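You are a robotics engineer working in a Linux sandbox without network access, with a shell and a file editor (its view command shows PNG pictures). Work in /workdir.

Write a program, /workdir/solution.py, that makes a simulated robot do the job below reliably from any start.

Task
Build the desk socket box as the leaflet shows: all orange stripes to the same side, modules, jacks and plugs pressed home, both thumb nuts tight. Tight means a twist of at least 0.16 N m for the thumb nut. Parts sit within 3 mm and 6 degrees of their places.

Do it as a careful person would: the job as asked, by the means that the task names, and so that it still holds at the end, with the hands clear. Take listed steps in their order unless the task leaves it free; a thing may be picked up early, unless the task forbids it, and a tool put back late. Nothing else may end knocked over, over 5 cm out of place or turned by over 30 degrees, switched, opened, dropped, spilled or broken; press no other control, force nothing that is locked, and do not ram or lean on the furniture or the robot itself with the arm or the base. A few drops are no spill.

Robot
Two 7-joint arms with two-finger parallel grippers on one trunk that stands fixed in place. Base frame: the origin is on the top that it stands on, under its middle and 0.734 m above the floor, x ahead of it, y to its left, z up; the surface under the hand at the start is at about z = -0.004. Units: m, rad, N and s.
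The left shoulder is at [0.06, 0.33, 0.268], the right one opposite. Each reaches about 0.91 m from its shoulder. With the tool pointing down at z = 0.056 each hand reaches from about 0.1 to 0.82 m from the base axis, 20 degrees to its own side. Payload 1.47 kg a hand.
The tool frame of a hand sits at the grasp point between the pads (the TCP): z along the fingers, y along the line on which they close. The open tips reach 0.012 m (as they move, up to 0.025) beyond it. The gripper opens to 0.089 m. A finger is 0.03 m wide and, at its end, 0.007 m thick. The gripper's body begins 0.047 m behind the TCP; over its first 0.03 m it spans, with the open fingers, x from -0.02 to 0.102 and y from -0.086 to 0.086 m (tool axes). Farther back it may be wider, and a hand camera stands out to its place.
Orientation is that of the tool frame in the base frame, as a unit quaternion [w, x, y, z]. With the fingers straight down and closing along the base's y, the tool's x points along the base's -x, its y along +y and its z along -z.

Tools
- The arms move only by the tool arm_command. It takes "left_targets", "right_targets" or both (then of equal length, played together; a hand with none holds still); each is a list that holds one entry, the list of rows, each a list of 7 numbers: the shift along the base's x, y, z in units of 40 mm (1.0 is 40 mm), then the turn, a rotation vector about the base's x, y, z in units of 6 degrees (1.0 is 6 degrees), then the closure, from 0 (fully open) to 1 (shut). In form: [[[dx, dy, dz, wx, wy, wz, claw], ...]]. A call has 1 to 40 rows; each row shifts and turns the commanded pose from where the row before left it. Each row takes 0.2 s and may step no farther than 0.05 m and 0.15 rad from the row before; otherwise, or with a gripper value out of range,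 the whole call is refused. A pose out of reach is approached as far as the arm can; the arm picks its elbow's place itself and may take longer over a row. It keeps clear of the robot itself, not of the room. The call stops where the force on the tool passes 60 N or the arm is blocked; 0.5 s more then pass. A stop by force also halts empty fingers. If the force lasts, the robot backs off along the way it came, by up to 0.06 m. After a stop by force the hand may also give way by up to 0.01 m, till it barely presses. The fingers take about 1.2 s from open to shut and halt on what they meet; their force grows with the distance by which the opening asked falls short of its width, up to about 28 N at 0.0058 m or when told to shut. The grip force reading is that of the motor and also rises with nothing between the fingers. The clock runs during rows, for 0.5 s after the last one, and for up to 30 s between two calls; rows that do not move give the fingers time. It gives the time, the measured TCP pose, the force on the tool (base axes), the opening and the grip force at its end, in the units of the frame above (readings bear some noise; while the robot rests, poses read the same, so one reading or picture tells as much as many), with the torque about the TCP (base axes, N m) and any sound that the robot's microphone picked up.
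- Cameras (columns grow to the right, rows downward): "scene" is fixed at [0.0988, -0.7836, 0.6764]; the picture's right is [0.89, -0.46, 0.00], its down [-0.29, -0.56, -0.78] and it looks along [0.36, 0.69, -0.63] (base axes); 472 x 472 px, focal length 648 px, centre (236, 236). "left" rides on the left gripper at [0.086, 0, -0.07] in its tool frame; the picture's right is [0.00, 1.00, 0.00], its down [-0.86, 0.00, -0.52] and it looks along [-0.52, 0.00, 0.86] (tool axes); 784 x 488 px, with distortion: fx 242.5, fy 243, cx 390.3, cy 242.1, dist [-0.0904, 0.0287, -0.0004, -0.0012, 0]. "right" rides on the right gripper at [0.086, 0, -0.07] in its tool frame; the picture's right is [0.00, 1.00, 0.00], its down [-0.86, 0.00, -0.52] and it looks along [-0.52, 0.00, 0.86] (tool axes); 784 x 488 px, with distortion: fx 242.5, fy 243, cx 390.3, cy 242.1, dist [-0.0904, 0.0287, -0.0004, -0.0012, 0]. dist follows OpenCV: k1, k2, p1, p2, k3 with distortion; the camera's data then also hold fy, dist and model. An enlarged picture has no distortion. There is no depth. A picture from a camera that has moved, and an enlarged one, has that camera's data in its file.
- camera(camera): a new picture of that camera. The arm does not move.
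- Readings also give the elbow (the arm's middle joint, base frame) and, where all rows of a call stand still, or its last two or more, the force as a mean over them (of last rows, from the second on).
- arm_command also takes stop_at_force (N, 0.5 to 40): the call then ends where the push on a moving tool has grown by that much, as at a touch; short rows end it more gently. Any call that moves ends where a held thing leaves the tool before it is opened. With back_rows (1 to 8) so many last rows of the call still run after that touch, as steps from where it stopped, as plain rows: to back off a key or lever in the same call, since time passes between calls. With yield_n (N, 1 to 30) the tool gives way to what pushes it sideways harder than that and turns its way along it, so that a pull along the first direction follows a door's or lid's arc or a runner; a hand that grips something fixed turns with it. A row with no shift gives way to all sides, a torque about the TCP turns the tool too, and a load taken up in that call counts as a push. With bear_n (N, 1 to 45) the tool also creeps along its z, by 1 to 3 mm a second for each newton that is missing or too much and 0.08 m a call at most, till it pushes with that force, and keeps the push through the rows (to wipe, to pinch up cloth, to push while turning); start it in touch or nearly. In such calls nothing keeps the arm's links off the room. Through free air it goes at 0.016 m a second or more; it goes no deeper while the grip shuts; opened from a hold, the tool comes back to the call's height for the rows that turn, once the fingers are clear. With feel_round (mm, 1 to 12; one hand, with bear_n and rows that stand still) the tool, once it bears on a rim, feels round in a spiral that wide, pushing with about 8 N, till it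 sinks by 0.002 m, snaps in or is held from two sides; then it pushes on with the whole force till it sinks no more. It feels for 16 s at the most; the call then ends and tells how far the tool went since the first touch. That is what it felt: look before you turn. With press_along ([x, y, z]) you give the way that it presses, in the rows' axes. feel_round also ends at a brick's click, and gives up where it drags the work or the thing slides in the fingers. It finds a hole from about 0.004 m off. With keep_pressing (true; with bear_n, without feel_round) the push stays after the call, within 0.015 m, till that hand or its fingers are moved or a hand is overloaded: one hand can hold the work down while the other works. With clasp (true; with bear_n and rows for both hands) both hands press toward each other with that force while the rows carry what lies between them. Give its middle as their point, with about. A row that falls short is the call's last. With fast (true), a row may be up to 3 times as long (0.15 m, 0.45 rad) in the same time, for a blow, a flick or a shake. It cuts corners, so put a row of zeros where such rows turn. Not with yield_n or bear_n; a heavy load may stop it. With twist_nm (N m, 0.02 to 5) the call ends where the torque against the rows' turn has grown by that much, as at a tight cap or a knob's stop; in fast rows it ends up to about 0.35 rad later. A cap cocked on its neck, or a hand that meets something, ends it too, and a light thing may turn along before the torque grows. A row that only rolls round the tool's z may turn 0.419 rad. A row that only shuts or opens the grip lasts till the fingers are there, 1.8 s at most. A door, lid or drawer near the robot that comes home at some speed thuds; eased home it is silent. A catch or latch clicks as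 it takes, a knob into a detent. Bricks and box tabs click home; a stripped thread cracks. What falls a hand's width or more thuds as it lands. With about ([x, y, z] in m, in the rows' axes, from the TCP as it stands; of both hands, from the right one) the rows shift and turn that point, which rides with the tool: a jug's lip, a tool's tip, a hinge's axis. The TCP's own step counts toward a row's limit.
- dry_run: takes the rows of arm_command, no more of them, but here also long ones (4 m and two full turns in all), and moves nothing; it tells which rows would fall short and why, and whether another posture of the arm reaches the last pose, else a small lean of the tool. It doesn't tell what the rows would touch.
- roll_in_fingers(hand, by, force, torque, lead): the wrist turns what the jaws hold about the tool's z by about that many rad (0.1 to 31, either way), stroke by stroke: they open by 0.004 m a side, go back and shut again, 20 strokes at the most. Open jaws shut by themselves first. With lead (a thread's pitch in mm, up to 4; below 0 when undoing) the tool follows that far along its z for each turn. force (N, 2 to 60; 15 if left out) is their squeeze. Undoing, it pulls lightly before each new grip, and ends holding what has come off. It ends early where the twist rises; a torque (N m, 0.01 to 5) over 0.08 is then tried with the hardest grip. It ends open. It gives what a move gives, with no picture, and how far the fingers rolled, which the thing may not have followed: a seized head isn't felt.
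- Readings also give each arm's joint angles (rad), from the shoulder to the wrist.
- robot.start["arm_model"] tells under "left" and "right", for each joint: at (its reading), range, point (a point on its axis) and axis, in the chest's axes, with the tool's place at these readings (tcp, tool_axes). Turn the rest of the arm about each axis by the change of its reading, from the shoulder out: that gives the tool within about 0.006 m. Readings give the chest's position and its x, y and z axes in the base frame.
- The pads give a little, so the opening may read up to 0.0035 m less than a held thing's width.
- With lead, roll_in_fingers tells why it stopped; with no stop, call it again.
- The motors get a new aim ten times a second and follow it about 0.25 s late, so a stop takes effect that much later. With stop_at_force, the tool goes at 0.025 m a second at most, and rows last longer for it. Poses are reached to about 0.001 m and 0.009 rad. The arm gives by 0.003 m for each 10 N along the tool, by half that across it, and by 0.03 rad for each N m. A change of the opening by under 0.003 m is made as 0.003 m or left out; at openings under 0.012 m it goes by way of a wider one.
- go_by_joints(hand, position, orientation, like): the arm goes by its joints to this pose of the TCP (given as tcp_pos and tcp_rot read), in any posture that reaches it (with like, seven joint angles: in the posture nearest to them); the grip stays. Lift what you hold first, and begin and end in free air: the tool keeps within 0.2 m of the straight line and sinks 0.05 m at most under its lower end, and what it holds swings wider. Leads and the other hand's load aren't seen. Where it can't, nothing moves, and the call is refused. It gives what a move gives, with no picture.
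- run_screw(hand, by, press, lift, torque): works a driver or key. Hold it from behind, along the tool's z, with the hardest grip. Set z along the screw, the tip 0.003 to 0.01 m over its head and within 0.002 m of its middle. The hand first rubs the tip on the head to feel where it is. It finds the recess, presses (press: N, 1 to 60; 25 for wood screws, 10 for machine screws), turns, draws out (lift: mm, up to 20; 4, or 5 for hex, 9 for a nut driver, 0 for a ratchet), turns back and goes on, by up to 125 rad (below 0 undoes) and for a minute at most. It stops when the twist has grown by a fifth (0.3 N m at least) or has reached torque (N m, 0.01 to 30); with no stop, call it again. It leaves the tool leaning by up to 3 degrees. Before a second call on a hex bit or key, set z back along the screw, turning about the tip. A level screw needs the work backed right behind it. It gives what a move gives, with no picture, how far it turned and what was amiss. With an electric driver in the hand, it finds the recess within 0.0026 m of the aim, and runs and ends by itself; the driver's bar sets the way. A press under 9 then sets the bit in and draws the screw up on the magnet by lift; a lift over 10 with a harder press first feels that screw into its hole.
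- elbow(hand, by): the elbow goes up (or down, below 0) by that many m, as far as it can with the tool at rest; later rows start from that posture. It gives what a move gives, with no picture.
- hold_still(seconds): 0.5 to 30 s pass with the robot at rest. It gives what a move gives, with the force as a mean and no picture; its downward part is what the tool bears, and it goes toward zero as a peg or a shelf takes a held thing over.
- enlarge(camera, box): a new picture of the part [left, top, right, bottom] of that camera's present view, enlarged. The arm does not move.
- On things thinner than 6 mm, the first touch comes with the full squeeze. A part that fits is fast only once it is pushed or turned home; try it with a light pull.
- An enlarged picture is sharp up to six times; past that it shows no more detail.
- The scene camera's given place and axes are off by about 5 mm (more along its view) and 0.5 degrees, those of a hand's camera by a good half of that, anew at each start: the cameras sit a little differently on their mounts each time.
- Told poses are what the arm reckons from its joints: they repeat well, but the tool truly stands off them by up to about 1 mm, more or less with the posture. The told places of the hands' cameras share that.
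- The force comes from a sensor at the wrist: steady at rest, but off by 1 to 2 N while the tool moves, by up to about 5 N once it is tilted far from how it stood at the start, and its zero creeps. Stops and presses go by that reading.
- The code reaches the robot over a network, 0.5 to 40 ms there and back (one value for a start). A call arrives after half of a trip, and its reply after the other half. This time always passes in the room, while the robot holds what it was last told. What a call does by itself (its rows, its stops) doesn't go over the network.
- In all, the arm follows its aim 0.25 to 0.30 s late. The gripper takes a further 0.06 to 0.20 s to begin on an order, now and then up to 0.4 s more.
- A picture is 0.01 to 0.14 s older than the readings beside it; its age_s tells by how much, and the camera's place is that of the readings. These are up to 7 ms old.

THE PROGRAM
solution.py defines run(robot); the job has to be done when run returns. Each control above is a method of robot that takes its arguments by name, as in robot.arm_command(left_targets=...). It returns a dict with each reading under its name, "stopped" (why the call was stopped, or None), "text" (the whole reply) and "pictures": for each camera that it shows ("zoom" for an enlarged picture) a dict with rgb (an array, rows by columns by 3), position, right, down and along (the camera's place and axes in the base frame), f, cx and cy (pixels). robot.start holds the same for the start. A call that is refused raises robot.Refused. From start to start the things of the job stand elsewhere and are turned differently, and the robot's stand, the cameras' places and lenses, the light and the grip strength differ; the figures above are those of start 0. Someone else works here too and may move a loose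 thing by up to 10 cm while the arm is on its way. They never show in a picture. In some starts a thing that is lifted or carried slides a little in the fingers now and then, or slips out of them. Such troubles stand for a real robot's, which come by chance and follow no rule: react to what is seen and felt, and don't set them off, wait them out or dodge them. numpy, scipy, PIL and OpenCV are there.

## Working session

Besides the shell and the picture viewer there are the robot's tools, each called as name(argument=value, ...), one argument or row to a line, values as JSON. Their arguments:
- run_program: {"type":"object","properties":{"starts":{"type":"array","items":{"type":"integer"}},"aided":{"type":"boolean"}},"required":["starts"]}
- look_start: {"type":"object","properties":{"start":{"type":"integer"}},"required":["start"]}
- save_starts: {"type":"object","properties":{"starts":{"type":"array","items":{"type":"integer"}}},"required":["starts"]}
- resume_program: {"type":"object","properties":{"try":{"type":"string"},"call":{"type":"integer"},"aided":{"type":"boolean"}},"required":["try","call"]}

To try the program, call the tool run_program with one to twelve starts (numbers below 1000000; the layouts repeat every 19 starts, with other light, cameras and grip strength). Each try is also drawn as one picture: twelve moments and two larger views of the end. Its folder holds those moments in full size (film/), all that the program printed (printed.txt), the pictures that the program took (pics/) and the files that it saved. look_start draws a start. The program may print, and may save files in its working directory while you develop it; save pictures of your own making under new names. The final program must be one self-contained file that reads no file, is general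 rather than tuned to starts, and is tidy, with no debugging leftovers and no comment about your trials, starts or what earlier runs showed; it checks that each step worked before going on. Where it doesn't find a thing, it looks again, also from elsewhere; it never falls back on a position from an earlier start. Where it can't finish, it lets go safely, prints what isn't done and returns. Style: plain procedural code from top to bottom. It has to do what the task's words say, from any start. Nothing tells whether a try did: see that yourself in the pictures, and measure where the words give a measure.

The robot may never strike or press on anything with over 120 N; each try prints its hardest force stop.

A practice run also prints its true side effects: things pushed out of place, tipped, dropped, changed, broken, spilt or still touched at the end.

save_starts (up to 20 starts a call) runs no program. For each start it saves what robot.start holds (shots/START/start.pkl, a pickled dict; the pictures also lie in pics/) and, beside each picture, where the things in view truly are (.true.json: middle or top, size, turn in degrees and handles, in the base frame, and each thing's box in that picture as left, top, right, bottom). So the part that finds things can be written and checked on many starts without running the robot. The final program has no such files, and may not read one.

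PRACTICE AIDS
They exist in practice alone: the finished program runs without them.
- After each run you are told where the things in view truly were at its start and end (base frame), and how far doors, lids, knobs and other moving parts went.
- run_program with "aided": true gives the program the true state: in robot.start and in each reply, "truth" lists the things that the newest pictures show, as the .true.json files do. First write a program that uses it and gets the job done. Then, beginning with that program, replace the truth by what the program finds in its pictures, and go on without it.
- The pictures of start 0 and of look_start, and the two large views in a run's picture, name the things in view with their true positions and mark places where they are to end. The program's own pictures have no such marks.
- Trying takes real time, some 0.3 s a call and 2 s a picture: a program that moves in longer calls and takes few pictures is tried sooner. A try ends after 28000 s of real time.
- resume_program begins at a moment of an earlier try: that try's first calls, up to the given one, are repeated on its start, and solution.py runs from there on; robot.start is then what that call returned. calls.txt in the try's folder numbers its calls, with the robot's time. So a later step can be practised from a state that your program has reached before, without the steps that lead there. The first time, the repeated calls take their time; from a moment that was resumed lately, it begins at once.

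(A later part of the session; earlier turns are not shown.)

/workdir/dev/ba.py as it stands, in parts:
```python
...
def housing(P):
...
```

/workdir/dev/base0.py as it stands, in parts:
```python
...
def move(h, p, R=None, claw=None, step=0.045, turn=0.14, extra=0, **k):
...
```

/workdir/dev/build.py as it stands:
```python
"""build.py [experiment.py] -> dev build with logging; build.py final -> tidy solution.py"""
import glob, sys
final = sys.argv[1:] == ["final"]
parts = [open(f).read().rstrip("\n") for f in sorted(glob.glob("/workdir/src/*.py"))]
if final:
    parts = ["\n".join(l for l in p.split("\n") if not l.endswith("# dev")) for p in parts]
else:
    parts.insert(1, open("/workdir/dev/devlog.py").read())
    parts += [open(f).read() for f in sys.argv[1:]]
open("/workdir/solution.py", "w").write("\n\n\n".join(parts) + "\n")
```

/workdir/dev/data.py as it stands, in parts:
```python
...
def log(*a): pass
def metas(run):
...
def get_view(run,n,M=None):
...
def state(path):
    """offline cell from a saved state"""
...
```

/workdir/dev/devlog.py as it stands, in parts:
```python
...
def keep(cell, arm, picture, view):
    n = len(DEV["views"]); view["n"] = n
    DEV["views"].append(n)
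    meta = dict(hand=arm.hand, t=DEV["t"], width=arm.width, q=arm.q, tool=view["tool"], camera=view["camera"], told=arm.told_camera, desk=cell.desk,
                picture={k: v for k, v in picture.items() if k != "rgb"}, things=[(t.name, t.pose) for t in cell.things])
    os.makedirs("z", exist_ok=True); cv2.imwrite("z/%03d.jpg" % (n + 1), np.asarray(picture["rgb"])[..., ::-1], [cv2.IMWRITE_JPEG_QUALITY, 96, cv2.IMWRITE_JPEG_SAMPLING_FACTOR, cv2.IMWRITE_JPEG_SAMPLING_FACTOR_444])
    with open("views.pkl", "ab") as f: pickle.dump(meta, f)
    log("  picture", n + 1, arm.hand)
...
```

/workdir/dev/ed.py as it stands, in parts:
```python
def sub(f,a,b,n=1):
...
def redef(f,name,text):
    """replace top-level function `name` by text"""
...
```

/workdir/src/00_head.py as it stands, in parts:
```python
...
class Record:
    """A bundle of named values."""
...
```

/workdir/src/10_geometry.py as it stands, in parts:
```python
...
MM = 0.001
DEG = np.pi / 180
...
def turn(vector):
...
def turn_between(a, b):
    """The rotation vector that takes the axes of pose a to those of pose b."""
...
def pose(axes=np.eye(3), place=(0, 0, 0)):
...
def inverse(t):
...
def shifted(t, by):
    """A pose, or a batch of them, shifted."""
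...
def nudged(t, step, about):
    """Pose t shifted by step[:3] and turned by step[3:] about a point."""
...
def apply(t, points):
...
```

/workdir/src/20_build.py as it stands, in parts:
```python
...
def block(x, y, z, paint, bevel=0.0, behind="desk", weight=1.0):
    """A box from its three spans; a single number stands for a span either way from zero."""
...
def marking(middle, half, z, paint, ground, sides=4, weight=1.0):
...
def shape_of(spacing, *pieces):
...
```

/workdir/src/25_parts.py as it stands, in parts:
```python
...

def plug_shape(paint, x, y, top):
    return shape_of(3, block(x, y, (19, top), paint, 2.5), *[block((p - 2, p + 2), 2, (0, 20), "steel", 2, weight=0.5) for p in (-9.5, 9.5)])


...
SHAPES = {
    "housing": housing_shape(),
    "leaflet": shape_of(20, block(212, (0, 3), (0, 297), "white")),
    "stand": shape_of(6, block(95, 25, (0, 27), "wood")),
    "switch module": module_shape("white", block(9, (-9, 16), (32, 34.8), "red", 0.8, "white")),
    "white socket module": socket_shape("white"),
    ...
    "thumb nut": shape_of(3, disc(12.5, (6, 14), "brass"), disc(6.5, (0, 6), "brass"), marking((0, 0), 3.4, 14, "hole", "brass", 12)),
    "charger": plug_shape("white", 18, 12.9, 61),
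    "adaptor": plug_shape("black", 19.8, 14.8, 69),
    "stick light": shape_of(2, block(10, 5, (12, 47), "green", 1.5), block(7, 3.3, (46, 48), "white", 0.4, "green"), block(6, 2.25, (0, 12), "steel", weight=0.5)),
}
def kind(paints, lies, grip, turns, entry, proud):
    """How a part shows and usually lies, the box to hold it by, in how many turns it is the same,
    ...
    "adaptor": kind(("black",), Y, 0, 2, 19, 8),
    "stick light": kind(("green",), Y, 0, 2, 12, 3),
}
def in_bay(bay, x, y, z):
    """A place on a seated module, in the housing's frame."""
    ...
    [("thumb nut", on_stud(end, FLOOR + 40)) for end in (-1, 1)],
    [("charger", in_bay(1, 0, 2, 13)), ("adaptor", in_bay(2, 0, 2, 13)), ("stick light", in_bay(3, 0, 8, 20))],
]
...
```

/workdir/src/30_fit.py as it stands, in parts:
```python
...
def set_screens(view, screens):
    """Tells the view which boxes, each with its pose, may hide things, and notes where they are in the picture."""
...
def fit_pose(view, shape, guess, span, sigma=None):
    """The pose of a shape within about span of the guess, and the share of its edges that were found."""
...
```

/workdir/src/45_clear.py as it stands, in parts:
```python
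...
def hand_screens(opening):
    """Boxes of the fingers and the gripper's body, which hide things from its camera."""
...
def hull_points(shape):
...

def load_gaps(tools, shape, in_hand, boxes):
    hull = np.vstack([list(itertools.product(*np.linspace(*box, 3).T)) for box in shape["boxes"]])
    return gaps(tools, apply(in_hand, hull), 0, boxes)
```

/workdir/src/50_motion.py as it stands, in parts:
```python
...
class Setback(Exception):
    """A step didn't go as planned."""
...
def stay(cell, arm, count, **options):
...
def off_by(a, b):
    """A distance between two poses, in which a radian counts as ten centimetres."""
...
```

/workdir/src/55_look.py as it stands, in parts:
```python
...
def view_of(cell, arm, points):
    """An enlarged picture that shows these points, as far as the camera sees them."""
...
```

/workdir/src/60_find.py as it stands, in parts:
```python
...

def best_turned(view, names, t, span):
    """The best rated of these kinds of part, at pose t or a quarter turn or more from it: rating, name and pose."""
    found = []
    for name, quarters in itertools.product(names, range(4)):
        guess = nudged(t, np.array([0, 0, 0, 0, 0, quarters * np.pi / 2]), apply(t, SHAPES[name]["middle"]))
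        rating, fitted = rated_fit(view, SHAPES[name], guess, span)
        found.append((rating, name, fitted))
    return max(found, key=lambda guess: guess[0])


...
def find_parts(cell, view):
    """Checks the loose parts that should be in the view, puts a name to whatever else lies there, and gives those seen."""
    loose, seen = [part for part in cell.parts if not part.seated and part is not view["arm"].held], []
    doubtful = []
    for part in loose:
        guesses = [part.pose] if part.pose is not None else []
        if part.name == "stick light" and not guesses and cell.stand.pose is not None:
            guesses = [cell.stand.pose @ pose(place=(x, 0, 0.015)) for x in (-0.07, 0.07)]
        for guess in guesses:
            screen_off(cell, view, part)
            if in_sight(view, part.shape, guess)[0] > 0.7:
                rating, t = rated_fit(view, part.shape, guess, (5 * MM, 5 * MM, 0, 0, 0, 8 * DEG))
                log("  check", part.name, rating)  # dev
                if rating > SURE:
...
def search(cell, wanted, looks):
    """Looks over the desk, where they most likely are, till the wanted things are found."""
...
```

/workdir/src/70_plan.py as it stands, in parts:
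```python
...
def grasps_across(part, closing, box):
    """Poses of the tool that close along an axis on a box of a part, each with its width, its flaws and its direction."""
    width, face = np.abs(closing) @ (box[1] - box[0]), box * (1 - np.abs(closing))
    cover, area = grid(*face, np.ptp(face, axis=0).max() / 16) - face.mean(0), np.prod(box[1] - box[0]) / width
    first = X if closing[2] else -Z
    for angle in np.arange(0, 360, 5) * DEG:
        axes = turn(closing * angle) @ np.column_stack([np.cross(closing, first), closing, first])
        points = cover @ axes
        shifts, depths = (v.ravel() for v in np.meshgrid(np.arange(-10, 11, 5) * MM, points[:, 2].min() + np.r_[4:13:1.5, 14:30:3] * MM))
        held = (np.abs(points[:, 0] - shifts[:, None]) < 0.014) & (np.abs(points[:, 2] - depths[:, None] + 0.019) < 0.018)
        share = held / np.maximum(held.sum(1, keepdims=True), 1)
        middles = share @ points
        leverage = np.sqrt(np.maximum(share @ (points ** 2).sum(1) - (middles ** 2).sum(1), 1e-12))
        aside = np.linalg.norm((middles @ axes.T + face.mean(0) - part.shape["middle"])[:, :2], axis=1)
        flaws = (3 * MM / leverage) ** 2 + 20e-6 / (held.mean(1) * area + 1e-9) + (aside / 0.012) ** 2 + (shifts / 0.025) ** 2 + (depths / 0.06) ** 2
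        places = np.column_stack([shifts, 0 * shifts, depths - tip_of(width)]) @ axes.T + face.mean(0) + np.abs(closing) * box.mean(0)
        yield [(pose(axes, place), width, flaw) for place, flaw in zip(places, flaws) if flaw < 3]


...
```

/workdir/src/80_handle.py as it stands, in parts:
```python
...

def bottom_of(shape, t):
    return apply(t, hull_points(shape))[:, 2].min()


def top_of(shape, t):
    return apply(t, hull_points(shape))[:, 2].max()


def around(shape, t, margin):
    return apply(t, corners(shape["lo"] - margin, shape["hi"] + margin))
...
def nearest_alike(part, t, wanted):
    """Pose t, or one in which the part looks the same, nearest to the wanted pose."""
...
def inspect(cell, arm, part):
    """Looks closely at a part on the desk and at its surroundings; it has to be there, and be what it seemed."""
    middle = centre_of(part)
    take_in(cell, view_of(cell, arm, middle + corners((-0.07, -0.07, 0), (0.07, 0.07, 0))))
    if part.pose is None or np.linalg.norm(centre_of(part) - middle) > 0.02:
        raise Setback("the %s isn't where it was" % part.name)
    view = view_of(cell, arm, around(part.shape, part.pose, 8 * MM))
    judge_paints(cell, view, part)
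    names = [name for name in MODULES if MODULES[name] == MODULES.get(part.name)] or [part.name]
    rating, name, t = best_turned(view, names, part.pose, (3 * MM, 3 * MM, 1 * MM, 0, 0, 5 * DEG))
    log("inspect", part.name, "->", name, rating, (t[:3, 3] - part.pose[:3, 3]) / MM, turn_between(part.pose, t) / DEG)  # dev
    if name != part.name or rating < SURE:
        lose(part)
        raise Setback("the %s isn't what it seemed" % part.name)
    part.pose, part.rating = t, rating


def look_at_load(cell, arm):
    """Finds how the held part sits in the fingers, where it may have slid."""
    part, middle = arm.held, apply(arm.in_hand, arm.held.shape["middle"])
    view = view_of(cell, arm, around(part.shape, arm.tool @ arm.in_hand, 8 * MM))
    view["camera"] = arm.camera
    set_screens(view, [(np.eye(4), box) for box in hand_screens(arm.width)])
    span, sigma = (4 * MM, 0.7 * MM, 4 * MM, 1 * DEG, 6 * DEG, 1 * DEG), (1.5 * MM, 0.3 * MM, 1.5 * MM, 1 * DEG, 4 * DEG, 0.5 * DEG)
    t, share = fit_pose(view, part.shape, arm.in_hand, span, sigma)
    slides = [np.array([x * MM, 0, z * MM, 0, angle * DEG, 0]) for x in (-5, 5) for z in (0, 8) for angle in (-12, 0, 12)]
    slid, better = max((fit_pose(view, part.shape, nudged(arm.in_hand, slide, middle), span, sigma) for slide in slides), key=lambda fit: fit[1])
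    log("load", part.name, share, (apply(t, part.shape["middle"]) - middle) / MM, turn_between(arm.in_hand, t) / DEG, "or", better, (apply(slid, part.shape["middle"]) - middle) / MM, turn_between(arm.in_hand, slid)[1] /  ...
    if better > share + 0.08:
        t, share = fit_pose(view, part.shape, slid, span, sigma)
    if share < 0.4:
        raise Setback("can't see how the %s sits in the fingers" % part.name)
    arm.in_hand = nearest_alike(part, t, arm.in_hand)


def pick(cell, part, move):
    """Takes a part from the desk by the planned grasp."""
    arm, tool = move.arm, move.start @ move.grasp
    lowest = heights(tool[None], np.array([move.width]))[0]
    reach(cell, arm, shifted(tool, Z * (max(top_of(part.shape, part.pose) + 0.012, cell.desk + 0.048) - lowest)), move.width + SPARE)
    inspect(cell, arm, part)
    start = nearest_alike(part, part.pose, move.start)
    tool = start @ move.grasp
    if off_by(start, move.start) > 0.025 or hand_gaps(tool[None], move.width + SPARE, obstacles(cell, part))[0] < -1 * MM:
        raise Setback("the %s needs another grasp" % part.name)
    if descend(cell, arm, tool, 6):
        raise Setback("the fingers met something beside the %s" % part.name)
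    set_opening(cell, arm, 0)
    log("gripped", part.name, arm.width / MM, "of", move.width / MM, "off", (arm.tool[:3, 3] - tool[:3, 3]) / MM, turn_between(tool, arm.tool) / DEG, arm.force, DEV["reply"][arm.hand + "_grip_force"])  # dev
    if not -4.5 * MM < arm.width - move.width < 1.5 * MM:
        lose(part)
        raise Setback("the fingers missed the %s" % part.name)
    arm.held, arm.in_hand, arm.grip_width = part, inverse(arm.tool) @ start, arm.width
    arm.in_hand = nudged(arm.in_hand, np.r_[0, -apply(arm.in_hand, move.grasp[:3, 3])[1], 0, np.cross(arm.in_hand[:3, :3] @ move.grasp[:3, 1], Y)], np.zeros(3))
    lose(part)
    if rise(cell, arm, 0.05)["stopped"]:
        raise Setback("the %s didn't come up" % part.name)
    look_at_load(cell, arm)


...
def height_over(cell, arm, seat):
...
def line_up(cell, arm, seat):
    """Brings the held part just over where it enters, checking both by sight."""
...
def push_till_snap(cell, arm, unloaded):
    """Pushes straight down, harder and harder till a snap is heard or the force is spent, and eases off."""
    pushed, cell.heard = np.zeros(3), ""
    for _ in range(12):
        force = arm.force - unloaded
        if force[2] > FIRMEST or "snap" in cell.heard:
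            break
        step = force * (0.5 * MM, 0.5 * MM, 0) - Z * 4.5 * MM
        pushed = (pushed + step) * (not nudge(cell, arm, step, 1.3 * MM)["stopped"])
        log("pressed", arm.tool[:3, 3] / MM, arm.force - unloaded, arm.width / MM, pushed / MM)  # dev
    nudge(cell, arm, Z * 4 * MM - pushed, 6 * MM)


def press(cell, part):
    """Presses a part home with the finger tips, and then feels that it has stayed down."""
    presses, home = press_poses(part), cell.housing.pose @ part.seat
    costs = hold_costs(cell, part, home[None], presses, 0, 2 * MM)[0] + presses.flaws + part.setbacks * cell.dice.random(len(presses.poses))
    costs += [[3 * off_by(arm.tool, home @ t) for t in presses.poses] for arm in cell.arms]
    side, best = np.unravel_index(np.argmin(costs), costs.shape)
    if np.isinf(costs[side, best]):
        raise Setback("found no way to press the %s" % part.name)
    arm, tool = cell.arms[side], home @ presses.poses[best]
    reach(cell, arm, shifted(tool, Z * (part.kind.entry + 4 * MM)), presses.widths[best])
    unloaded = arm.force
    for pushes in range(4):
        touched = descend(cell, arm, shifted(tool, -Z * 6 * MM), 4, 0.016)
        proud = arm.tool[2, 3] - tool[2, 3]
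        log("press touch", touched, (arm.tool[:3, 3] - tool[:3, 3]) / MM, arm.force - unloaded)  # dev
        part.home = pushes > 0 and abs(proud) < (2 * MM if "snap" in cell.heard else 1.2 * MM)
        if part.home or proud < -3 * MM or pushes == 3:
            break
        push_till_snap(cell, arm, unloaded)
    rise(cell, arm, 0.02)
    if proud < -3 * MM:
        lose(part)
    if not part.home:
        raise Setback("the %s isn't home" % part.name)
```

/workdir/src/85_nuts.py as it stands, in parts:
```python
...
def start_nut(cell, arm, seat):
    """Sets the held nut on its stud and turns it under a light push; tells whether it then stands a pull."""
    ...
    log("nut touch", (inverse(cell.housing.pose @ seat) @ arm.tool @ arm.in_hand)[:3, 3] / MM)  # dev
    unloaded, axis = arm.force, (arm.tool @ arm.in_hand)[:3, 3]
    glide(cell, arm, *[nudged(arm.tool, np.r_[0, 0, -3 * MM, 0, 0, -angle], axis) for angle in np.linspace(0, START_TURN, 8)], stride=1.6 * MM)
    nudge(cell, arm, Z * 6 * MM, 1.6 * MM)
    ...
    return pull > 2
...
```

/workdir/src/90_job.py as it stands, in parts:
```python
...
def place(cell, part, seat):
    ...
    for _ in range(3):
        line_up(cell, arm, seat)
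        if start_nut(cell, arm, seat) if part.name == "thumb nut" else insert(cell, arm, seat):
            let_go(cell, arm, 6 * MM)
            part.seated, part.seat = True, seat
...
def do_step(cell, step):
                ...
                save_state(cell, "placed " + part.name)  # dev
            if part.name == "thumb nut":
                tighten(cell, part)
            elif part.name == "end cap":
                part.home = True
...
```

View /workdir/v/a.png

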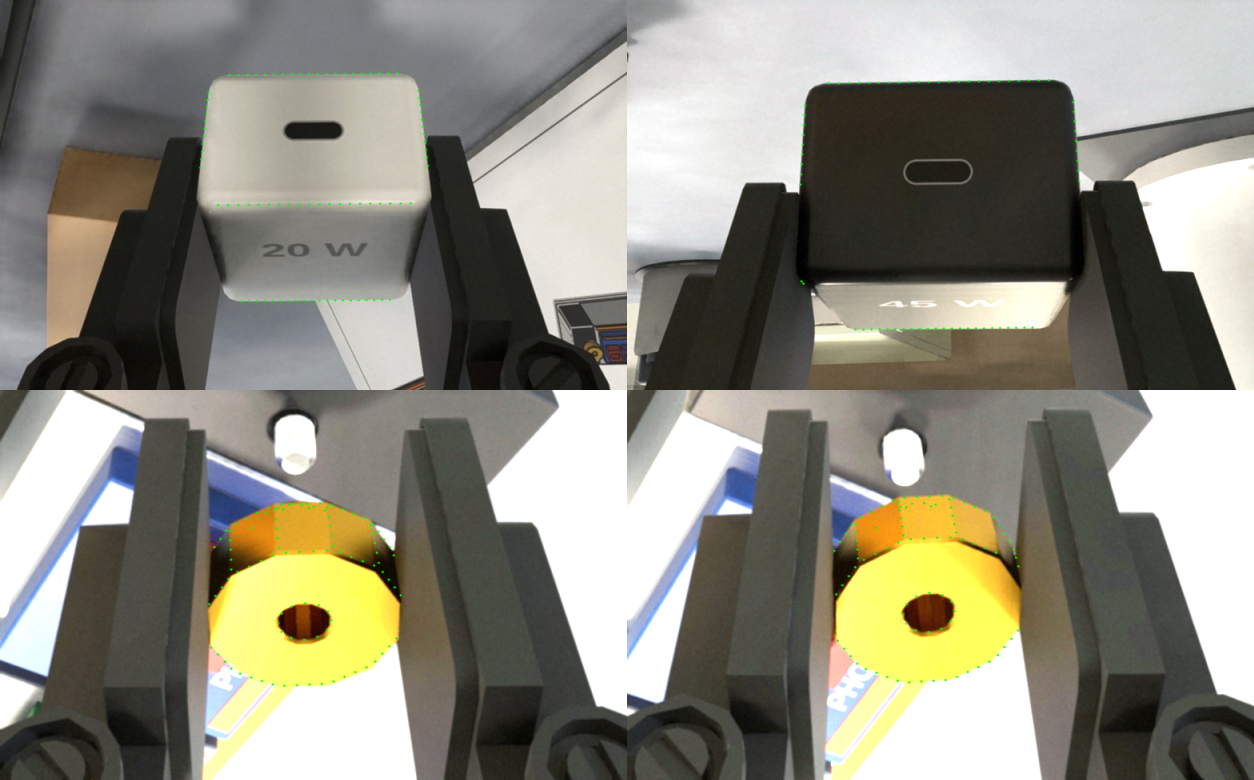

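```bash
cd /workdir && cat > /tmp/e.py <<'E'
exec(open('/workdir/dev/ed.py').read())
redef('25','plug_shape','''
def plug_shape(paint, x, y, top, port, port_paint):
    pins = [block((p - 2, p + 2), 2, (0, 20), "steel", 2, weight=0.5) for p in (-9.5, 9.5)]
    return shape_of(3, block(x, y, (19, top), paint, 2.5), *pins, dict(edges=marking((0, 0), port, top, port_paint, paint, weight=2)["edges"]))
''')
sub('25','plug_shape("white", 18, 12.9, 61)','plug_shape("white", 18, 13, 61, (4.3, 1.55), "hole")')
sub('25','plug_shape("black", 19.8, 14.8, 69)','plug_shape("black", 20, 15, 69, (4.6, 1.8), "white")')
sub('25','block(10, 5, (12, 47), "green", 1.5), block(7, 3.3, (46, 48), "white", 0.4, "green")','block(10, 5, (12, 46), "green", 1.5), block(7, 3.8, (45, 48), "white", 0.8, "green")')
sub('25','kind(("green",), Y, 0, 2, 12, 3)','kind(("green",), Y, 0, 2, 10, 2)')
sub('25','in_bay(3, 0, 8, 20)','in_bay(3, 0, 8, 22)')
sub('80','''    if part.name == "thumb nut":
        return t @ pose(turn(Z * (t[:3, 2] @ turn_between(t, wanted))))
''','')
sub('80','off_by(start, move.start) > 0.025','off_by(start, move.start) > 0.035')
sub('70','''np.meshgrid(np.arange(-10, 11, 5) * MM,''','''np.meshgrid(sideways,''')
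sub('70','''    first = X if closing[2] else -Z
''','''    first, sideways = X if closing[2] else -Z, np.linspace(-10, 10, 9 if part.name == "thumb nut" else 5) * MM
''')
sub('80','if better > share + 0.08:','if share < 0.7 and better > share + 0.12:')
sub('80','''    pushed, cell.heard = np.zeros(3), ""''','''    pushed, snaps = np.zeros(3), cell.heard.count("snap")''')
sub('80','''or "snap" in cell.heard:
            break
        step''','''or cell.heard.count("snap") > snaps:
            break
        step''')
sub('80','''        part.home = pushes > 0 and abs(proud) < (2 * MM if "snap" in cell.heard else 1.2 * MM)''','''        part.home = abs(proud) < 1 * MM * ("snap" in cell.heard) + 1 * MM * (pushes > 1)''')
sub('90','''        line_up(cell, arm, seat)
''','''        line_up(cell, arm, seat)
        cell.heard = ""
''')
sub('85','''    unloaded, axis = arm.force,''','''    if height_over(cell, arm, seat) > arm.held.kind.entry - 1.3 * MM:
        stay(cell, arm, 3, bear_n=6, feel_round=3, press_along=[0, 0, -1])
        log("nut felt", (inverse(cell.housing.pose @ seat) @ arm.tool @ arm.in_hand)[:3, 3] / MM)  # dev
    unloaded, axis = arm.force,''')
# resting parts: start every fit from the desk
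sub('80','''def bottom_of(shape, t):
    return apply(t, hull_points(shape))[:, 2].min()


def top_of(shape, t):
    return apply(t, hull_points(shape))[:, 2].max()


''','')
sub('45','''def load_gaps(''','''def bottom_of(shape, t):
    return apply(t, hull_points(shape))[:, 2].min()


def top_of(shape, t):
    return apply(t, hull_points(shape))[:, 2].max()


def load_gaps(''')
sub('60','''def best_turned(''','''def settled(cell, shape, t):
    """Pose t, laid squarely on the desk if it nearly lies so."""
    down = max((t[:3, :3] @ rest[2, :3] for rest in shape["rests"]), key=lambda up: up[2])
    laid = nudged(t, np.r_[0, 0, 0, np.cross(down, Z)], apply(t, shape["middle"]))
    gap = bottom_of(shape, laid) - cell.desk
    return shifted(laid, -Z * gap) if down[2] > np.cos(5 * DEG) and abs(gap) < 5 * MM else t


def best_turned(''')
sub('60','''        guesses = [part.pose] if part.pose is not None else []''','''        guesses = [settled(cell, part.shape, part.pose)] if part.pose is not None else []''')
sub('80','''best_turned(view, names, part.pose, (3 * MM''','''best_turned(view, names, settled(cell, part.shape, part.pose), (3 * MM''')
E
python3 /tmp/e.py; python3 dev/build.py dev/e_run.py; python3 dev/fake.py 0; tail -5 /tmp/fake/log.txt | cut -c1-200; python3 - <<'E'
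exec(open('/workdir/dev/data.py').read())
run='/workdir/runs/027_start1'; M=metas(run)
for name,st,ns in (('charger','0926',(23,24,26)),('adaptor','0960',(30,31)),('stick light','0997',(35,36,38))):
    c=state(run+'/state/%s.pkl'%st); a=c.arms[name!='stick light']; g=a.in_hand; sh=SHAPES[name]
    if name=='adaptor': g=nudged(g,np.array([-1.6*MM,0,-1.7*MM,0,-7*DEG,0]),apply(g,SHAPES[name]['middle']))
    for n in ns:
        v=get_view(run,n,M); v['camera']=a.camera; set_screens(v,[(np.eye(4),b) for b in hand_screens(M[n-1]['width'])])
        t,s=fit_pose(v,sh,g,(4*MM,.7*MM,4*MM,DEG,6*DEG,DEG),(1.5*MM,.3*MM,1.5*MM,DEG,4*DEG,.5*DEG))
        print(name,'%.2f %s %.1f |'%(s,((apply(t,sh['middle'])-apply(g,sh['middle']))/MM)[::2].round(1),turn_between(g,t)[1]/DEG))
E
```

```text
   0.0 START 0
charger 0.96 [-0.   0.1] -0.2 |
charger 0.72 [-0.1  0.3] -0.4 |
charger 0.76 [-0.   0.3] -0.4 |
adaptor 0.78 [0.  1.3] 2.0 |
adaptor 0.91 [-0.2  0.4] -0.1 |
stick light 0.74 [-2.   1.4] 3.5 |
stick light 0.55 [ 1.1 -1.5] 0.1 |
stick light 0.76 [-0.7  0.1] 3.2 |
Traceback (most recent call last):
  File "/workdir/dev/fake.py", line 28, in <module>
    for n in sys.argv[1:]: log('START',n); run(Fake(int(n)))
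                                               ~~~~^^^^^^^^
  File "/workdir/dev/fake.py", line 7, in __init__
    s.start=pickle.load(open(f'/workdir/shots/{n}/start.pkl','rb')); s.c=Record(arms=[new_arm(s.start,h) for h in('left','right')]); note(s.c,s.start); s.t=0
                                                                                                                                     ~~~~^^^^^^^^^^^^^
  File "solution.py", line 784, in note
    cell.heard += "".join(line for line in reply["text"].splitlines() if line.startswith("heard"))
    ^^^^^^^^^^
AttributeError: 'Record' object has no attribute 'heard'
```

```bash
cd /workdir && cat > /tmp/e.py <<'E'
exec(open('/workdir/dev/ed.py').read())
redef('80','look_at_load','''
def look_at_load(cell, arm):
    """Finds how the held part sits in the fingers; it counts as having slid only where that fits the picture much better."""
    part, middle = arm.held, apply(arm.in_hand, arm.held.shape["middle"])
    view = view_of(cell, arm, around(part.shape, arm.tool @ arm.in_hand, 8 * MM))
    view["camera"] = arm.camera
    set_screens(view, [(np.eye(4), box) for box in hand_screens(arm.width)])
    span = np.array([4 * MM, 0.8 * MM, 4 * MM, 1.5 * DEG, 6 * DEG, 1.5 * DEG])
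    t, share = fit_pose(view, part.shape, arm.in_hand, 0.3 * span, (0.15 * MM, 0.1 * MM, 0.15 * MM, 0.2 * DEG, 0.2 * DEG, 0.1 * DEG))
    slides = [np.array([x * MM, 0, z * MM, 0, angle * DEG, 0]) for x, z in ((0, 0), (0, 7), (-6, 3), (6, 3)) for angle in (-11, 0, 11)]
    slid, better = max((fit_pose(view, part.shape, nudged(arm.in_hand, slide, middle), span, 0.4 * span) for slide in slides),
                       key=lambda fit: fit[1] - 3 * off_by(fit[0], t))
    log("load", part.name, share, (apply(t, part.shape["middle"]) - middle) / MM, turn_between(arm.in_hand, t) / DEG, "or", better, (apply(slid, part.shape["middle"]) - middle) / MM, turn_between(arm.in_hand, slid)[1] / DEG)  # dev
    if better > share + 0.15 + 3 * off_by(slid, t):
        log("SLID")  # dev
        t, share = slid, better
    if share < 0.4:
        raise Setback("can't see how the %s sits in the fingers" % part.name)
    arm.in_hand = nearest_alike(part, t, arm.in_hand)
''')
sub('/workdir/dev/fake.py','s.c=Record(arms','s.c=Record(heard="",arms')
sub('/workdir/dev/devlog.py','desk=cell.desk,\n                picture','desk=cell.desk, in_hand=arm.in_hand if arm.held else None, held=arm.held and arm.held.name, hand_camera=arm.camera,\n                picture')
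E
python3 /tmp/e.py; python3 dev/build.py dev/e_run.py; timeout 100 python3 dev/fake.py 0; tail -3 /tmp/fake/log.txt | cut -c1-200; grep -c Traceback /tmp/fake/log.txt
```

```text
Not done: switch module, white socket module, red socket module, charging module, data module, phone module, yellow jack, green jack, purple jack, red jack, end cap, end cap, thumb nut, thumb nut, charger, adaptor, stick light

3044.6 travel right 3 level 0.3 planned [-1.08  -0.474  0.     2.284  0.     1.332  2.585] off 0.0
3044.6 END cpu 150
1
```

run_program(
  starts=[19,21,22,23,24,25],
)

```text
start 19: the program ran to its end; ended at 497 s after 329 calls; force stops 0; side effects: none; picture: runs/028_start19/film.png
truly, at the start (base frame, m): socket housing middle [0.222, -0.149, 0.023], turned -180.0 degrees; end cap middle [0.263, -0.271, 0.016], turned -37.0 degrees; end cap middle [0.339, -0.355, 0.016], turned -75.0 degrees; switch module middle [0.415, 0.382, 0.014], turned -27.0 degrees; socket module middle [0.306, -0.054, 0.012], turned 153.0 degrees; socket module middle [0.376, 0.233, 0.012], turned -103.0 degrees; charging module middle [0.319, 0.301, 0.012], turned 0.0 degrees; data module middle [0.181, 0.298, 0.012], turned 69.0 degrees; phone module middle [0.376, 0.042, 0.012], turned 166.0 degrees; network jack middle [0.275, 0.09, 0.004], turned 135.0 degrees; network jack middle [0.401, 0.297, 0.004], turned -26.0 degrees; network jack middle [0.586, -0.327, 0.004], turned -118.0 degrees; network jack middle [0.439, -0.149, 0.004], turned 30.0 degrees; tablet charger middle [0.456, -0.203, 0.009], turned 84.0 degrees; power adaptor middle [0.383, -0.042, 0.011], turned 16.0 degrees; stick light middle [0.43, -0.43, 0.035], turned -98.0 degrees
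truly, at the end (base frame, m): socket housing middle [0.222, -0.149, 0.023], turned -180.0 degrees; end cap middle [0.263, -0.271, 0.016], turned -37.0 degrees; end cap middle [0.339, -0.355, 0.016], turned -75.0 degrees; switch module middle [0.342, -0.149, 0.036], turned -180.0 degrees; socket module middle [0.294, -0.149, 0.034], turned -180.0 degrees; socket module middle [0.246, -0.149, 0.034], turned -180.0 degrees; charging module middle [0.198, -0.149, 0.034], turned -180.0 degrees; phone module middle [0.376, 0.042, 0.012], turned 166.0 degrees; network jack middle [0.275, 0.09, 0.004], turned 135.0 degrees; network jack middle [0.401, 0.297, 0.004], turned -26.0 degrees; network jack middle [0.586, -0.327, 0.004], turned -118.0 degrees; network jack middle [0.439, -0.149, 0.004], turned 30.0 degrees; tablet charger middle [0.456, -0.203, 0.009], turned 84.0 degrees; power adaptor middle [0.383, -0.042, 0.011], turned 16.0 degrees; stick light middle [0.43, -0.43, 0.035], turned -98.0 degrees; thumb nut middle [0.157, 0.02, 0.003], turned -178.0 degrees
Not done: data module, phone module, yellow jack, green jack, purple jack, red jack, end cap, end cap, thumb nut, thumb nut, charger, adaptor, stick light

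start 21: the program ran to its end; ended at 1776 s after 1107 calls; force stops 0; side effects: none; picture: runs/028_start21/film.png
truly, at the start (base frame, m): socket housing middle [0.328, -0.137, 0.018], turned -91.0 degrees; end cap middle [0.352, -0.448, 0.011], turned 10.0 degrees; end cap middle [0.238, -0.452, 0.011], turned 74.0 degrees; switch module middle [0.582, 0.188, 0.009], turned 153.0 degrees; socket module middle [0.425, -0.214, 0.007], turned -104.0 degrees; socket module middle [0.38, 0.114, 0.007], turned 114.0 degrees; charging module middle [0.159, 0.193, 0.007], turned -56.0 degrees; data module middle [0.192, 0.06, 0.007], turned -180.0 degrees; phone module middle [0.271, 0.273, 0.007], turned -134.0 degrees; network jack middle [0.38, 0.191, 0.0], turned -111.0 degrees; network jack middle [0.294, 0.183, 0.0], turned -156.0 degrees; network jack middle [0.434, 0.05, 0.0], turned -127.0 degrees; network jack middle [0.399, -0.016, 0.0], turned -90.0 degrees; tablet charger middle [0.448, -0.073, 0.004], turned -80.0 degrees; power adaptor middle [0.187, -0.164, 0.006], turned 113.0 degrees; stick light middle [0.503, -0.487, 0.03], turned -66.0 degrees
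truly, at the end (base frame, m): socket housing middle [0.323, -0.126, 0.018], turned -94.0 degrees; end cap middle [0.336, 0.041, 0.017], turned 86.0 degrees; end cap middle [0.311, -0.291, 0.017], turned -94.0 degrees; switch module middle [0.333, -0.006, 0.031], turned -94.0 degrees; socket module middle [0.329, -0.054, 0.029], turned -94.0 degrees; socket module middle [0.325, -0.102, 0.029], turned -94.0 degrees; charging module middle [0.322, -0.15, 0.029], turned -94.0 degrees; data module middle [0.318, -0.197, 0.029], turned -94.0 degrees; phone module middle [0.314, -0.245, 0.029], turned -94.0 degrees; network jack middle [0.321, -0.187, 0.042], turned -94.0 degrees; network jack middle [0.319, -0.208, 0.042], turned -95.0 degrees; network jack middle [0.317, -0.235, 0.042], turned 86.0 degrees; network jack middle [0.315, -0.256, 0.042], turned 86.0 degrees; tablet charger middle [0.331, -0.054, 0.057], turned -94.0 degrees; power adaptor middle [0.518, 0.22, 0.006], turned -31.0 degrees; stick light middle [0.33, -0.15, 0.059], turned 86.0 degrees
Not done: adaptor

start 22: the program ran to its end; ended at 960 s after 534 calls; force stops 0; side effects: none; picture: runs/028_start22/film.png
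truly, at the start (base frame, m): socket housing middle [0.325, 0.111, 0.021], turned -103.0 degrees; end cap middle [0.288, -0.308, 0.014], turned -79.0 degrees; switch module middle [0.357, 0.688, 0.012], turned 175.0 degrees; socket module middle [0.185, 0.373, 0.01], turned 103.0 degrees; socket module middle [0.453, 0.357, 0.01], turned 134.0 degrees; charging module middle [0.433, 0.138, 0.01], turned 126.0 degrees; data module middle [0.29, 0.613, 0.01], turned -120.0 degrees; phone module middle [0.227, 0.248, 0.01], turned 132.0 degrees; network jack middle [0.401, 0.431, 0.002], turned -14.0 degrees; network jack middle [0.29, 0.465, 0.002], turned -28.0 degrees; network jack middle [0.428, -0.18, 0.002], turned -179.0 degrees; network jack middle [0.483, 0.202, 0.002], turned 155.0 degrees; tablet charger middle [0.214, -0.254, 0.007], turned -3.0 degrees; power adaptor middle [0.133, -0.168, 0.009], turned -155.0 degrees; stick light middle [0.347, -0.208, 0.033], turned -106.0 degrees; thumb nut middle [0.291, -0.151, 0.001], turned 157.0 degrees
truly, at the end (base frame, m): socket housing middle [0.326, 0.111, 0.021], turned -103.0 degrees; end cap middle [0.09, -0.016, 0.014], turned -25.0 degrees; end cap middle [0.288, -0.308, 0.014], turned -79.0 degrees; switch module middle [0.353, 0.228, 0.034], turned -103.0 degrees; socket module middle [0.185, 0.373, 0.01], turned 103.0 degrees; socket module middle [0.331, 0.134, 0.032], turned -104.0 degrees; charging module middle [0.32, 0.088, 0.032], turned -103.0 degrees; data module middle [0.309, 0.041, 0.032], turned -103.0 degrees; phone module middle [0.298, -0.006, 0.032], turned -103.0 degrees; network jack middle [0.401, 0.431, 0.002], turned -14.0 degrees; network jack middle [0.29, 0.465,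 0.002], turned -28.0 degrees; network jack middle [0.428, -0.18, 0.002], turned -179.0 degrees; network jack middle [0.483, 0.202, 0.002], turned 155.0 degrees; power adaptor middle [0.133, -0.168, 0.009], turned -155.0 degrees; stick light middle [0.347, -0.208, 0.033], turned -106.0 degrees; thumb nut middle [0.291, -0.151, 0.001], turned 157.0 degrees
Not done: switch module, white socket module, yellow jack, green jack, purple jack, red jack, end cap, end cap, thumb nut, thumb nut, charger, adaptor, stick light

start 23: the program ran to its end; ended at 427 s after 247 calls; force stops 0; side effects: none; picture: runs/028_start23/film.png
truly, at the start (base frame, m): socket housing middle [0.362, 0.027, 0.025], turned -100.0 degrees; end cap middle [0.21, -0.07, 0.018], turned 156.0 degrees; end cap middle [0.253, -0.337, 0.018], turned -56.0 degrees; switch module middle [0.437, 0.26, 0.016], turned 150.0 degrees; socket module middle [0.651, 0.37, 0.014], turned 136.0 degrees; socket module middle [0.201, 0.392, 0.014], turned 115.0 degrees; charging module middle [0.249, 0.109, 0.014], turned -88.0 degrees; data module middle [0.576, 0.288, 0.014], turned 23.0 degrees; phone module middle [0.335, 0.447, 0.014], turned 121.0 degrees; network jack middle [0.428, 0.36, 0.007], turned 136.0 degrees; network jack middle [0.357, 0.332, 0.007], turned -5.0 degrees; network jack middle [0.424, -0.08, 0.007], turned 162.0 degrees; network jack middle [0.471, -0.029, 0.007], turned -7.0 degrees; tablet charger middle [0.191, -0.227, 0.011], turned -17.0 degrees; power adaptor middle [0.482, -0.135, 0.013], turned 162.0 degrees; stick light middle [0.405, -0.364, 0.037], turned -102.0 degrees
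truly, at the end (base frame, m): socket housing middle [0.363, 0.027, 0.025], turned -100.0 degrees; end cap middle [0.21, -0.07, 0.018], turned 156.0 degrees; end cap middle [0.253, -0.337, 0.018], turned -56.0 degrees; switch module middle [0.437, 0.26, 0.016], turned 150.0 degrees; socket module middle [0.651, 0.37, 0.014], turned 136.0 degrees; socket module middle [0.367, 0.051, 0.036], turned -100.0 degrees; charging module middle [0.358, 0.004, 0.036], turned -100.0 degrees; data module middle [0.576, 0.288, 0.014], turned 23.0 degrees; phone module middle [0.342, -0.091, 0.036], turned -100.0 degrees; network jack middle [0.428, 0.36, 0.007], turned 136.0 degrees; network jack middle [0.357, 0.332, 0.007], turned -5.0 degrees; network jack middle [0.424, -0.08, 0.007], turned 162.0 degrees; network jack middle [0.471, -0.029, 0.007], turned -7.0 degrees; tablet charger middle [0.191, -0.227, 0.011], turned -17.0 degrees; power adaptor middle [0.482, -0.135, 0.013], turned 162.0 degrees; stick light middle [0.405, -0.364, 0.037], turned -102.0 degrees
Not done: switch module, white socket module, data module, yellow jack, green jack, purple jack, red jack, end cap, end cap, thumb nut, thumb nut, charger, adaptor, stick light

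start 24: the program ran to its end; ended at 439 s after 291 calls; force stops 0; side effects: none; picture: runs/028_start24/film.png
truly, at the start (base frame, m): socket housing middle [0.283, -0.27, 0.023], turned -104.0 degrees; end cap middle [0.435, -0.677, 0.016], turned 21.0 degrees; end cap middle [0.21, -0.699, 0.016], turned -84.0 degrees; switch module middle [0.34, -0.024, 0.014], turned 1.0 degrees; socket module middle [0.43, -0.04, 0.012], turned -151.0 degrees; socket module middle [0.54, 0.054, 0.012], turned 75.0 degrees; charging module middle [0.175, -0.096, 0.012], turned 152.0 degrees; data module middle [0.199, 0.176, 0.012], turned 157.0 degrees; phone module middle [0.328, 0.13, 0.012], turned -153.0 degrees; network jack middle [0.207, -0.257, 0.004], turned 53.0 degrees; network jack middle [0.455, 0.048, 0.004], turned 170.0 degrees; network jack middle [0.25, -0.036, 0.004], turned -74.0 degrees; network jack middle [0.387, -0.277, 0.004], turned 53.0 degrees; tablet charger middle [0.197, -0.528, 0.009], turned -149.0 degrees; power adaptor middle [0.064, -0.544, 0.011], turned -61.0 degrees; stick light middle [0.317, -0.57, 0.035], turned -114.0 degrees
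truly, at the end (base frame, m): socket housing middle [0.283, -0.27, 0.023], turned -104.0 degrees; end cap middle [0.435, -0.677, 0.016], turned 21.0 degrees; end cap middle [0.21, -0.699, 0.016], turned -84.0 degrees; switch module middle [0.312, -0.154, 0.036], turned -104.0 degrees; socket module middle [0.3, -0.2, 0.034], turned -104.0 degrees; socket module middle [0.288, -0.247, 0.034], turned -104.0 degrees; charging module middle [0.277, -0.293, 0.034], turned -104.0 degrees; data module middle [0.265, -0.34, 0.034], turned -104.0 degrees; phone module middle [0.253, -0.386, 0.036], turned -104.0 degrees; network jack middle [0.207, -0.257, 0.004], turned 53.0 degrees; network jack middle [0.455, 0.048, 0.004], turned 170.0 degrees; network jack middle [0.25, -0.036, 0.004], turned -74.0 degrees; network jack middle [0.387, -0.277, 0.004], turned 53.0 degrees; tablet charger middle [0.197, -0.528, 0.009], turned -149.0 degrees; power adaptor middle [0.064, -0.544, 0.011], turned -61.0 degrees; stick light middle [0.317, -0.57, 0.035], turned -114.0 degrees
Not done: phone module, yellow jack, green jack, purple jack, red jack, end cap, end cap, thumb nut, thumb nut, charger, adaptor, stick light

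start 25: the program ran to its end; ended at 1172 s after 709 calls; force stops 0; side effects: box red jack is still touched; picture: runs/028_start25/film.png
truly, at the start (base frame, m): socket housing middle [0.296, -0.101, 0.02], turned 83.0 degrees; end cap middle [0.534, -0.407, 0.013], turned 4.0 degrees; end cap middle [0.303, -0.362, 0.013], turned 33.0 degrees; switch module middle [0.32, 0.28, 0.011], turned -5.0 degrees; socket module middle [0.3, 0.348, 0.009], turned 83.0 degrees; socket module middle [0.395, 0.18, 0.009], turned 141.0 degrees; charging module middle [0.404, 0.004, 0.009], turned 60.0 degrees; data module middle [0.629, 0.207, 0.009], turned -121.0 degrees; phone module middle [0.472, 0.097, 0.009], turned -80.0 degrees; network jack middle [0.195, 0.185, 0.002], turned -91.0 degrees; network jack middle [0.482, 0.229, 0.002], turned 98.0 degrees; network jack middle [0.168, -0.018, 0.002], turned 79.0 degrees; network jack middle [0.161, 0.078, 0.002], turned 57.0 degrees; tablet charger middle [0.208, -0.403, 0.006], turned 94.0 degrees; power adaptor middle [0.432, -0.096, 0.008], turned -58.0 degrees; stick light middle [0.394, -0.423, 0.032], turned -100.0 degrees
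truly, at the end (base frame, m): socket housing middle [0.295, -0.101, 0.02], turned 83.0 degrees; end cap middle [0.534, -0.407, 0.013], turned 4.0 degrees; end cap middle [0.303, -0.362, 0.013], turned 33.0 degrees; switch module middle [0.28, -0.22, 0.033], turned 83.0 degrees; socket module middle [0.286, -0.173, 0.032], turned 83.0 degrees; socket module middle [0.292, -0.125, 0.032], turned 83.0 degrees; charging module middle [0.298, -0.077, 0.032], turned 83.0 degrees; data module middle [0.305, -0.03, 0.032], turned 83.0 degrees; phone module middle [0.311, 0.018, 0.032], turned 83.0 degrees; network jack middle [0.301, -0.04, 0.045], turned -97.0 degrees; network jack middle [0.304, -0.019, 0.045], turned 83.0 degrees; network jack middle [0.307, 0.008, 0.045], turned 83.0 degrees; network jack middle [0.356, 0.253, 0.104], turned 125.0 degrees; tablet charger middle [0.208, -0.403, 0.006], turned 94.0 degrees; power adaptor middle [0.432, -0.096, 0.008], turned -58.0 degrees; stick light middle [0.394, -0.423, 0.032], turned -100.0 degrees
While withdrawing: found no clear way for the right arm
While withdrawing: the right arm didn't arrive: None
While withdrawing: found no clear way for the right arm
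While withdrawing: the right arm didn't arrive: None
While withdrawing: found no clear way for the right arm
Not done: red jack, end cap, end cap, thumb nut, thumb nut, charger, adaptor, stick light
```

```bash
cd /workdir; cat > dev/B <<'E'
#!/usr/bin/env python3
"""B run: setbacks and oddities of each start of a run"""
import sys, glob, re, itertools
for r in sorted(glob.glob('/workdir/runs/%s*' % sys.argv[1])):
    ev=[]; cur=''
    for l in open(r + '/log.txt'):
        t,rest=l[:6].strip().split('.')[0],l[7:].strip()
        if rest.startswith('====='): cur=rest[6:].replace(' module','')
        if rest.startswith('SETBACK'): ev.append((t,rest[8:70].replace(' module','').replace('the ','')))
        elif rest.startswith(('SLID','felt','nut felt','Traceback')): ev.append((t,rest.split(' [')[0][:9]+':'+cur))
        elif 'heard:' in rest and re.search('heard: (?!snap)',rest): ev.append((t,re.search('heard: [a-z ,]*',rest)[0]))
        elif rest.startswith('END'): ev.append((t,rest))
    print(r.split('_')[-1]+':','; '.join('%s %s%s'%(g[0][0],k,' x%d'%len(g)*(len(g)>1)) for k,g in ((k,list(g)) for k,g in itertools.groupby(ev,key=lambda e:e[1]))))
E
chmod +x dev/B; dev/B 028
```

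```text
start19: 157 SLID:switch; 286 SLID:red socket; 336 SLID:charging; 408 right arm didn't arrive: None x19; 497 END cpu 85
start21: 293 charging isn't where it was; 582 right arm didn't arrive: None; 606 SLID:yellow jack x2; 775 SLID:purple jack; 784 felt:purple jack; 856 SLID:red jack; 929 SLID:end cap; 1461 charger needs another grasp x2; 1502 charger isn't what it seemed; 1511 adaptor needs another grasp x2; 1533 adaptor isn't what it seemed; 1623 charger isn't where it was; 1643 SLID:charger; 1709 adaptor needs another grasp x7; 1775 END cpu 172
start22: 198 switch isn't home; 265 can't find switch x2; 331 found no way to carry white socket x3; 340 found no clear way for right arm x3; 558 can't find switch x3; 650 found no way to carry white socket x3; 778 can't find switch x3; 885 found no way to carry white socket x3; 949 can't find switch; 960 END cpu 188
start23: 123 found no way to carry switch x3; 133 found no way to carry white socket x3; 156 SLID:red socket; 172 right arm didn't arrive: None x2; 268 found no way to carry data x3; 372 found no way to carry switch x3; 380 found no way to carry white socket x3; 388 found no way to carry data x3; 395 found no way to carry switch x3; 403 found no way to carry white socket x3; 411 found no way to carry data x3; 419 found no way to carry switch; 426 END cpu 96
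start24: 183 heard: thud ; 183 red socket slipped out of fingers; 193 red socket isn't where it was; 269 SLID:charging; 411 SLID:phone; 420 found no way to press phone x10; 439 END cpu 49
start25: 186 felt:switch; 383 SLID:charging; 476 felt:phone; 513 SLID:yellow jack; 590 felt:yellow jack; 633 green jack isn't what it seemed; 679 can't find green jack; 713 SLID:green jack; 750 felt:green jack; 855 red jack isn't what it seemed; 891 can't find red jack; 905 red jack isn't what it seemed x2; 980 can't find red jack x4; 1127 SLID:red jack; 1159 right arm didn't arrive: None; 1163 found no clear way for right arm; 1165 Traceback:red jack; 1172 END cpu 195
```

```bash
cd /workdir && for s in 19 21 23 25; do echo "--- $s"; grep -v -e blob -e ' check' -e picture runs/028_start$s/log.txt | grep -m1 -B5 -A4 "didn't arrive" | tr -s ' ' | cut -c1-330; done; grep -A22 Traceback runs/028_start25/log.txt | tail -4
```

```text
--- 19
 393.4 ===== data module
 393.4 plan data module 2.9106 direct inf here 0.3434 there 0.2227
 400.4 travel left 3 level 0.3 planned [-1.081 -0.475 0. 2.284 0. 1.332 -1.605] off 0.0529
 404.1 refused right from [ 0.505 -0.264 0.2 ] [ 0.093 -0.038 0.054 2.168 0.003 1.009 0.674] to [0.185 0.296 0.102] [1.266 0.699 0. 1.44 0.405 1.037 1.412]
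 408.3 >> right hand out of reach, approached as far as the arm can: row 18 (row 18: the arm would meet the other arm; short by 0.01 m and 0.0 rad)
 408.3 SETBACK the right arm didn't arrive: None
 409.3 STATE setback data module call 249
 410.9 >> right hand out of reach, approached as far as the arm can: row 1 (row 1: the arm would meet the other arm; short by 0.006 m and 0.0 rad)
 410.9 ===== data module
 410.9 plan data module 3.4068 direct inf here 0.8396 there 0.2227
--- 21
 570.5 inspect yellow jack -> yellow jack 0.8482 [-0.106 -0.088 -0.041] [-0.253 0.238 -0.009]
 576.0 gripped yellow jack 18.9 of 19.0 off [-0.063 -0.117 -0.098] [0.235 0.447 0.218] [ 0. 0.5 -0.1] 27.5
 577.4 load yellow jack 0.6055 [-0.385 -0.032 -0.454] [-0.035 -0.07 0.015] or 0.6861 [ 0.691 0.054 -1.669] 0.6859
 578.6 refused right from [0.387 0.209 0.104] [ 1.025 0.963 0.035 0.915 -0.068 1.525 -0.152] to [0.445 0.273 0.164] [ 1.278 0.819 0. 1.395 -1.432 1.162 2.139]
 582.9 >> right hand out of reach, approached as far as the arm can: row 18 (row 18: the arm would meet the other arm; short by 0.013 m and 0.105 rad)
 582.9 SETBACK the right arm didn't arrive: None
 583.9 STATE setback yellow jack call 346
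 588.2 travel right 3 level 0.1036 planned [0.875 1.028 0. 0.867 0.279 1.192 1.722] off 0.031
 589.3 load yellow jack 0.738 [-0.011 0.013 -0.082] [-0.051 0.017 0.012] or 0.7406 [-0.033 0.078 -0.067] 0.0415
 589.3 long stand 0.0
--- 23
 165.1 >> stopped in row 15 (right hand): the force on the tool changed by as much as was asked; the commanded pose now lies on the row's line, as far along as the tool got
 165.1 put down red socket module 0.5652 [ 0.1 -1. 1.4]
 167.4 plan red socket module 0.4454 direct 0.4454 here 0.2227 there 0.2227
 168.4 refused right from [0.228 0.229 0.1 ] [0.998 0.902 0.073 1.161 0.532 1.569 0.81 ] to [0.212 0.228 0.159] [ 1.304 0.421 0. 1.685 0.002 1.035 -0.378]
 172.4 >> right hand out of reach, approached as far as the arm can: row 17 (row 17: the arm would meet the other arm; short by 0.006 m and 0.087 rad)
 172.4 SETBACK the right arm didn't arrive: None
 173.4 STATE setback red socket module call 93
 173.4 ===== red socket module
 173.4 plan red socket module 0.8553 direct 0.8553 here 0.4382 there 0.2227
 174.4 >> right hand out of reach, approached as far as the arm can: row 1 (row 1: the arm would meet the other arm; short by 0.04 m and 0.105 rad)
--- 25
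1148.0 inspect red jack -> red jack 0.5807 [-0.037 0.202 0.12 ] [ 0.043 -0.123 0.059]
1154.5 gripped red jack 18.7 of 19.0 off [-0.123 0.058 0.264] [-0.163 0.052 -0.283] [-0.1 -0.2 0.4] 27.6
1155.9 load red jack 0.9818 [ 0.127 -0.105 0.141] [ 0.087 -0.119 -0.033] or 0.9816 [-0.083 -0.093 0.369] -0.5255
1156.9 refused right from [0.329 0.232 0.106] [ 1.25 0.456 -0.028 1.988 -1.627 0.536 2.162] to [0.31 0.269 0.109] [ 1.315 0.603 0. 1.669 -0.833 0.788 -1.402]
1159.7 >> right hand out of reach, approached as far as the arm can: row 11 (row 11: the arm would meet the other arm; short by 0.001 m and 0.07 rad)
1159.7 SETBACK the right arm didn't arrive: None
1160.7 STATE setback red jack call 698
1163.2 >> right hand out of reach, approached as far as the arm can: row 2 (row 2: the arm would meet the other arm; short by 0.007 m and 0.0 rad)
1163.2 SETBACK found no clear way for the right arm
1164.5 STATE setback red jack call 700

1166.4   >> right hand out of reach, approached as far as the arm can: row 1 (row 1: the arm would meet the other arm; short by 0.006 m and 0.0 rad)
1167.5   >> right hand out of reach, approached as far as the arm can: row 1 (row 1: the arm would meet the other arm; short by 0.006 m and 0.0 rad)
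1168.5   >> right hand out of reach, approached as far as the arm can: row 1 (row 1: the arm would meet the other arm; short by 0.04 m and 0.0 rad)
```

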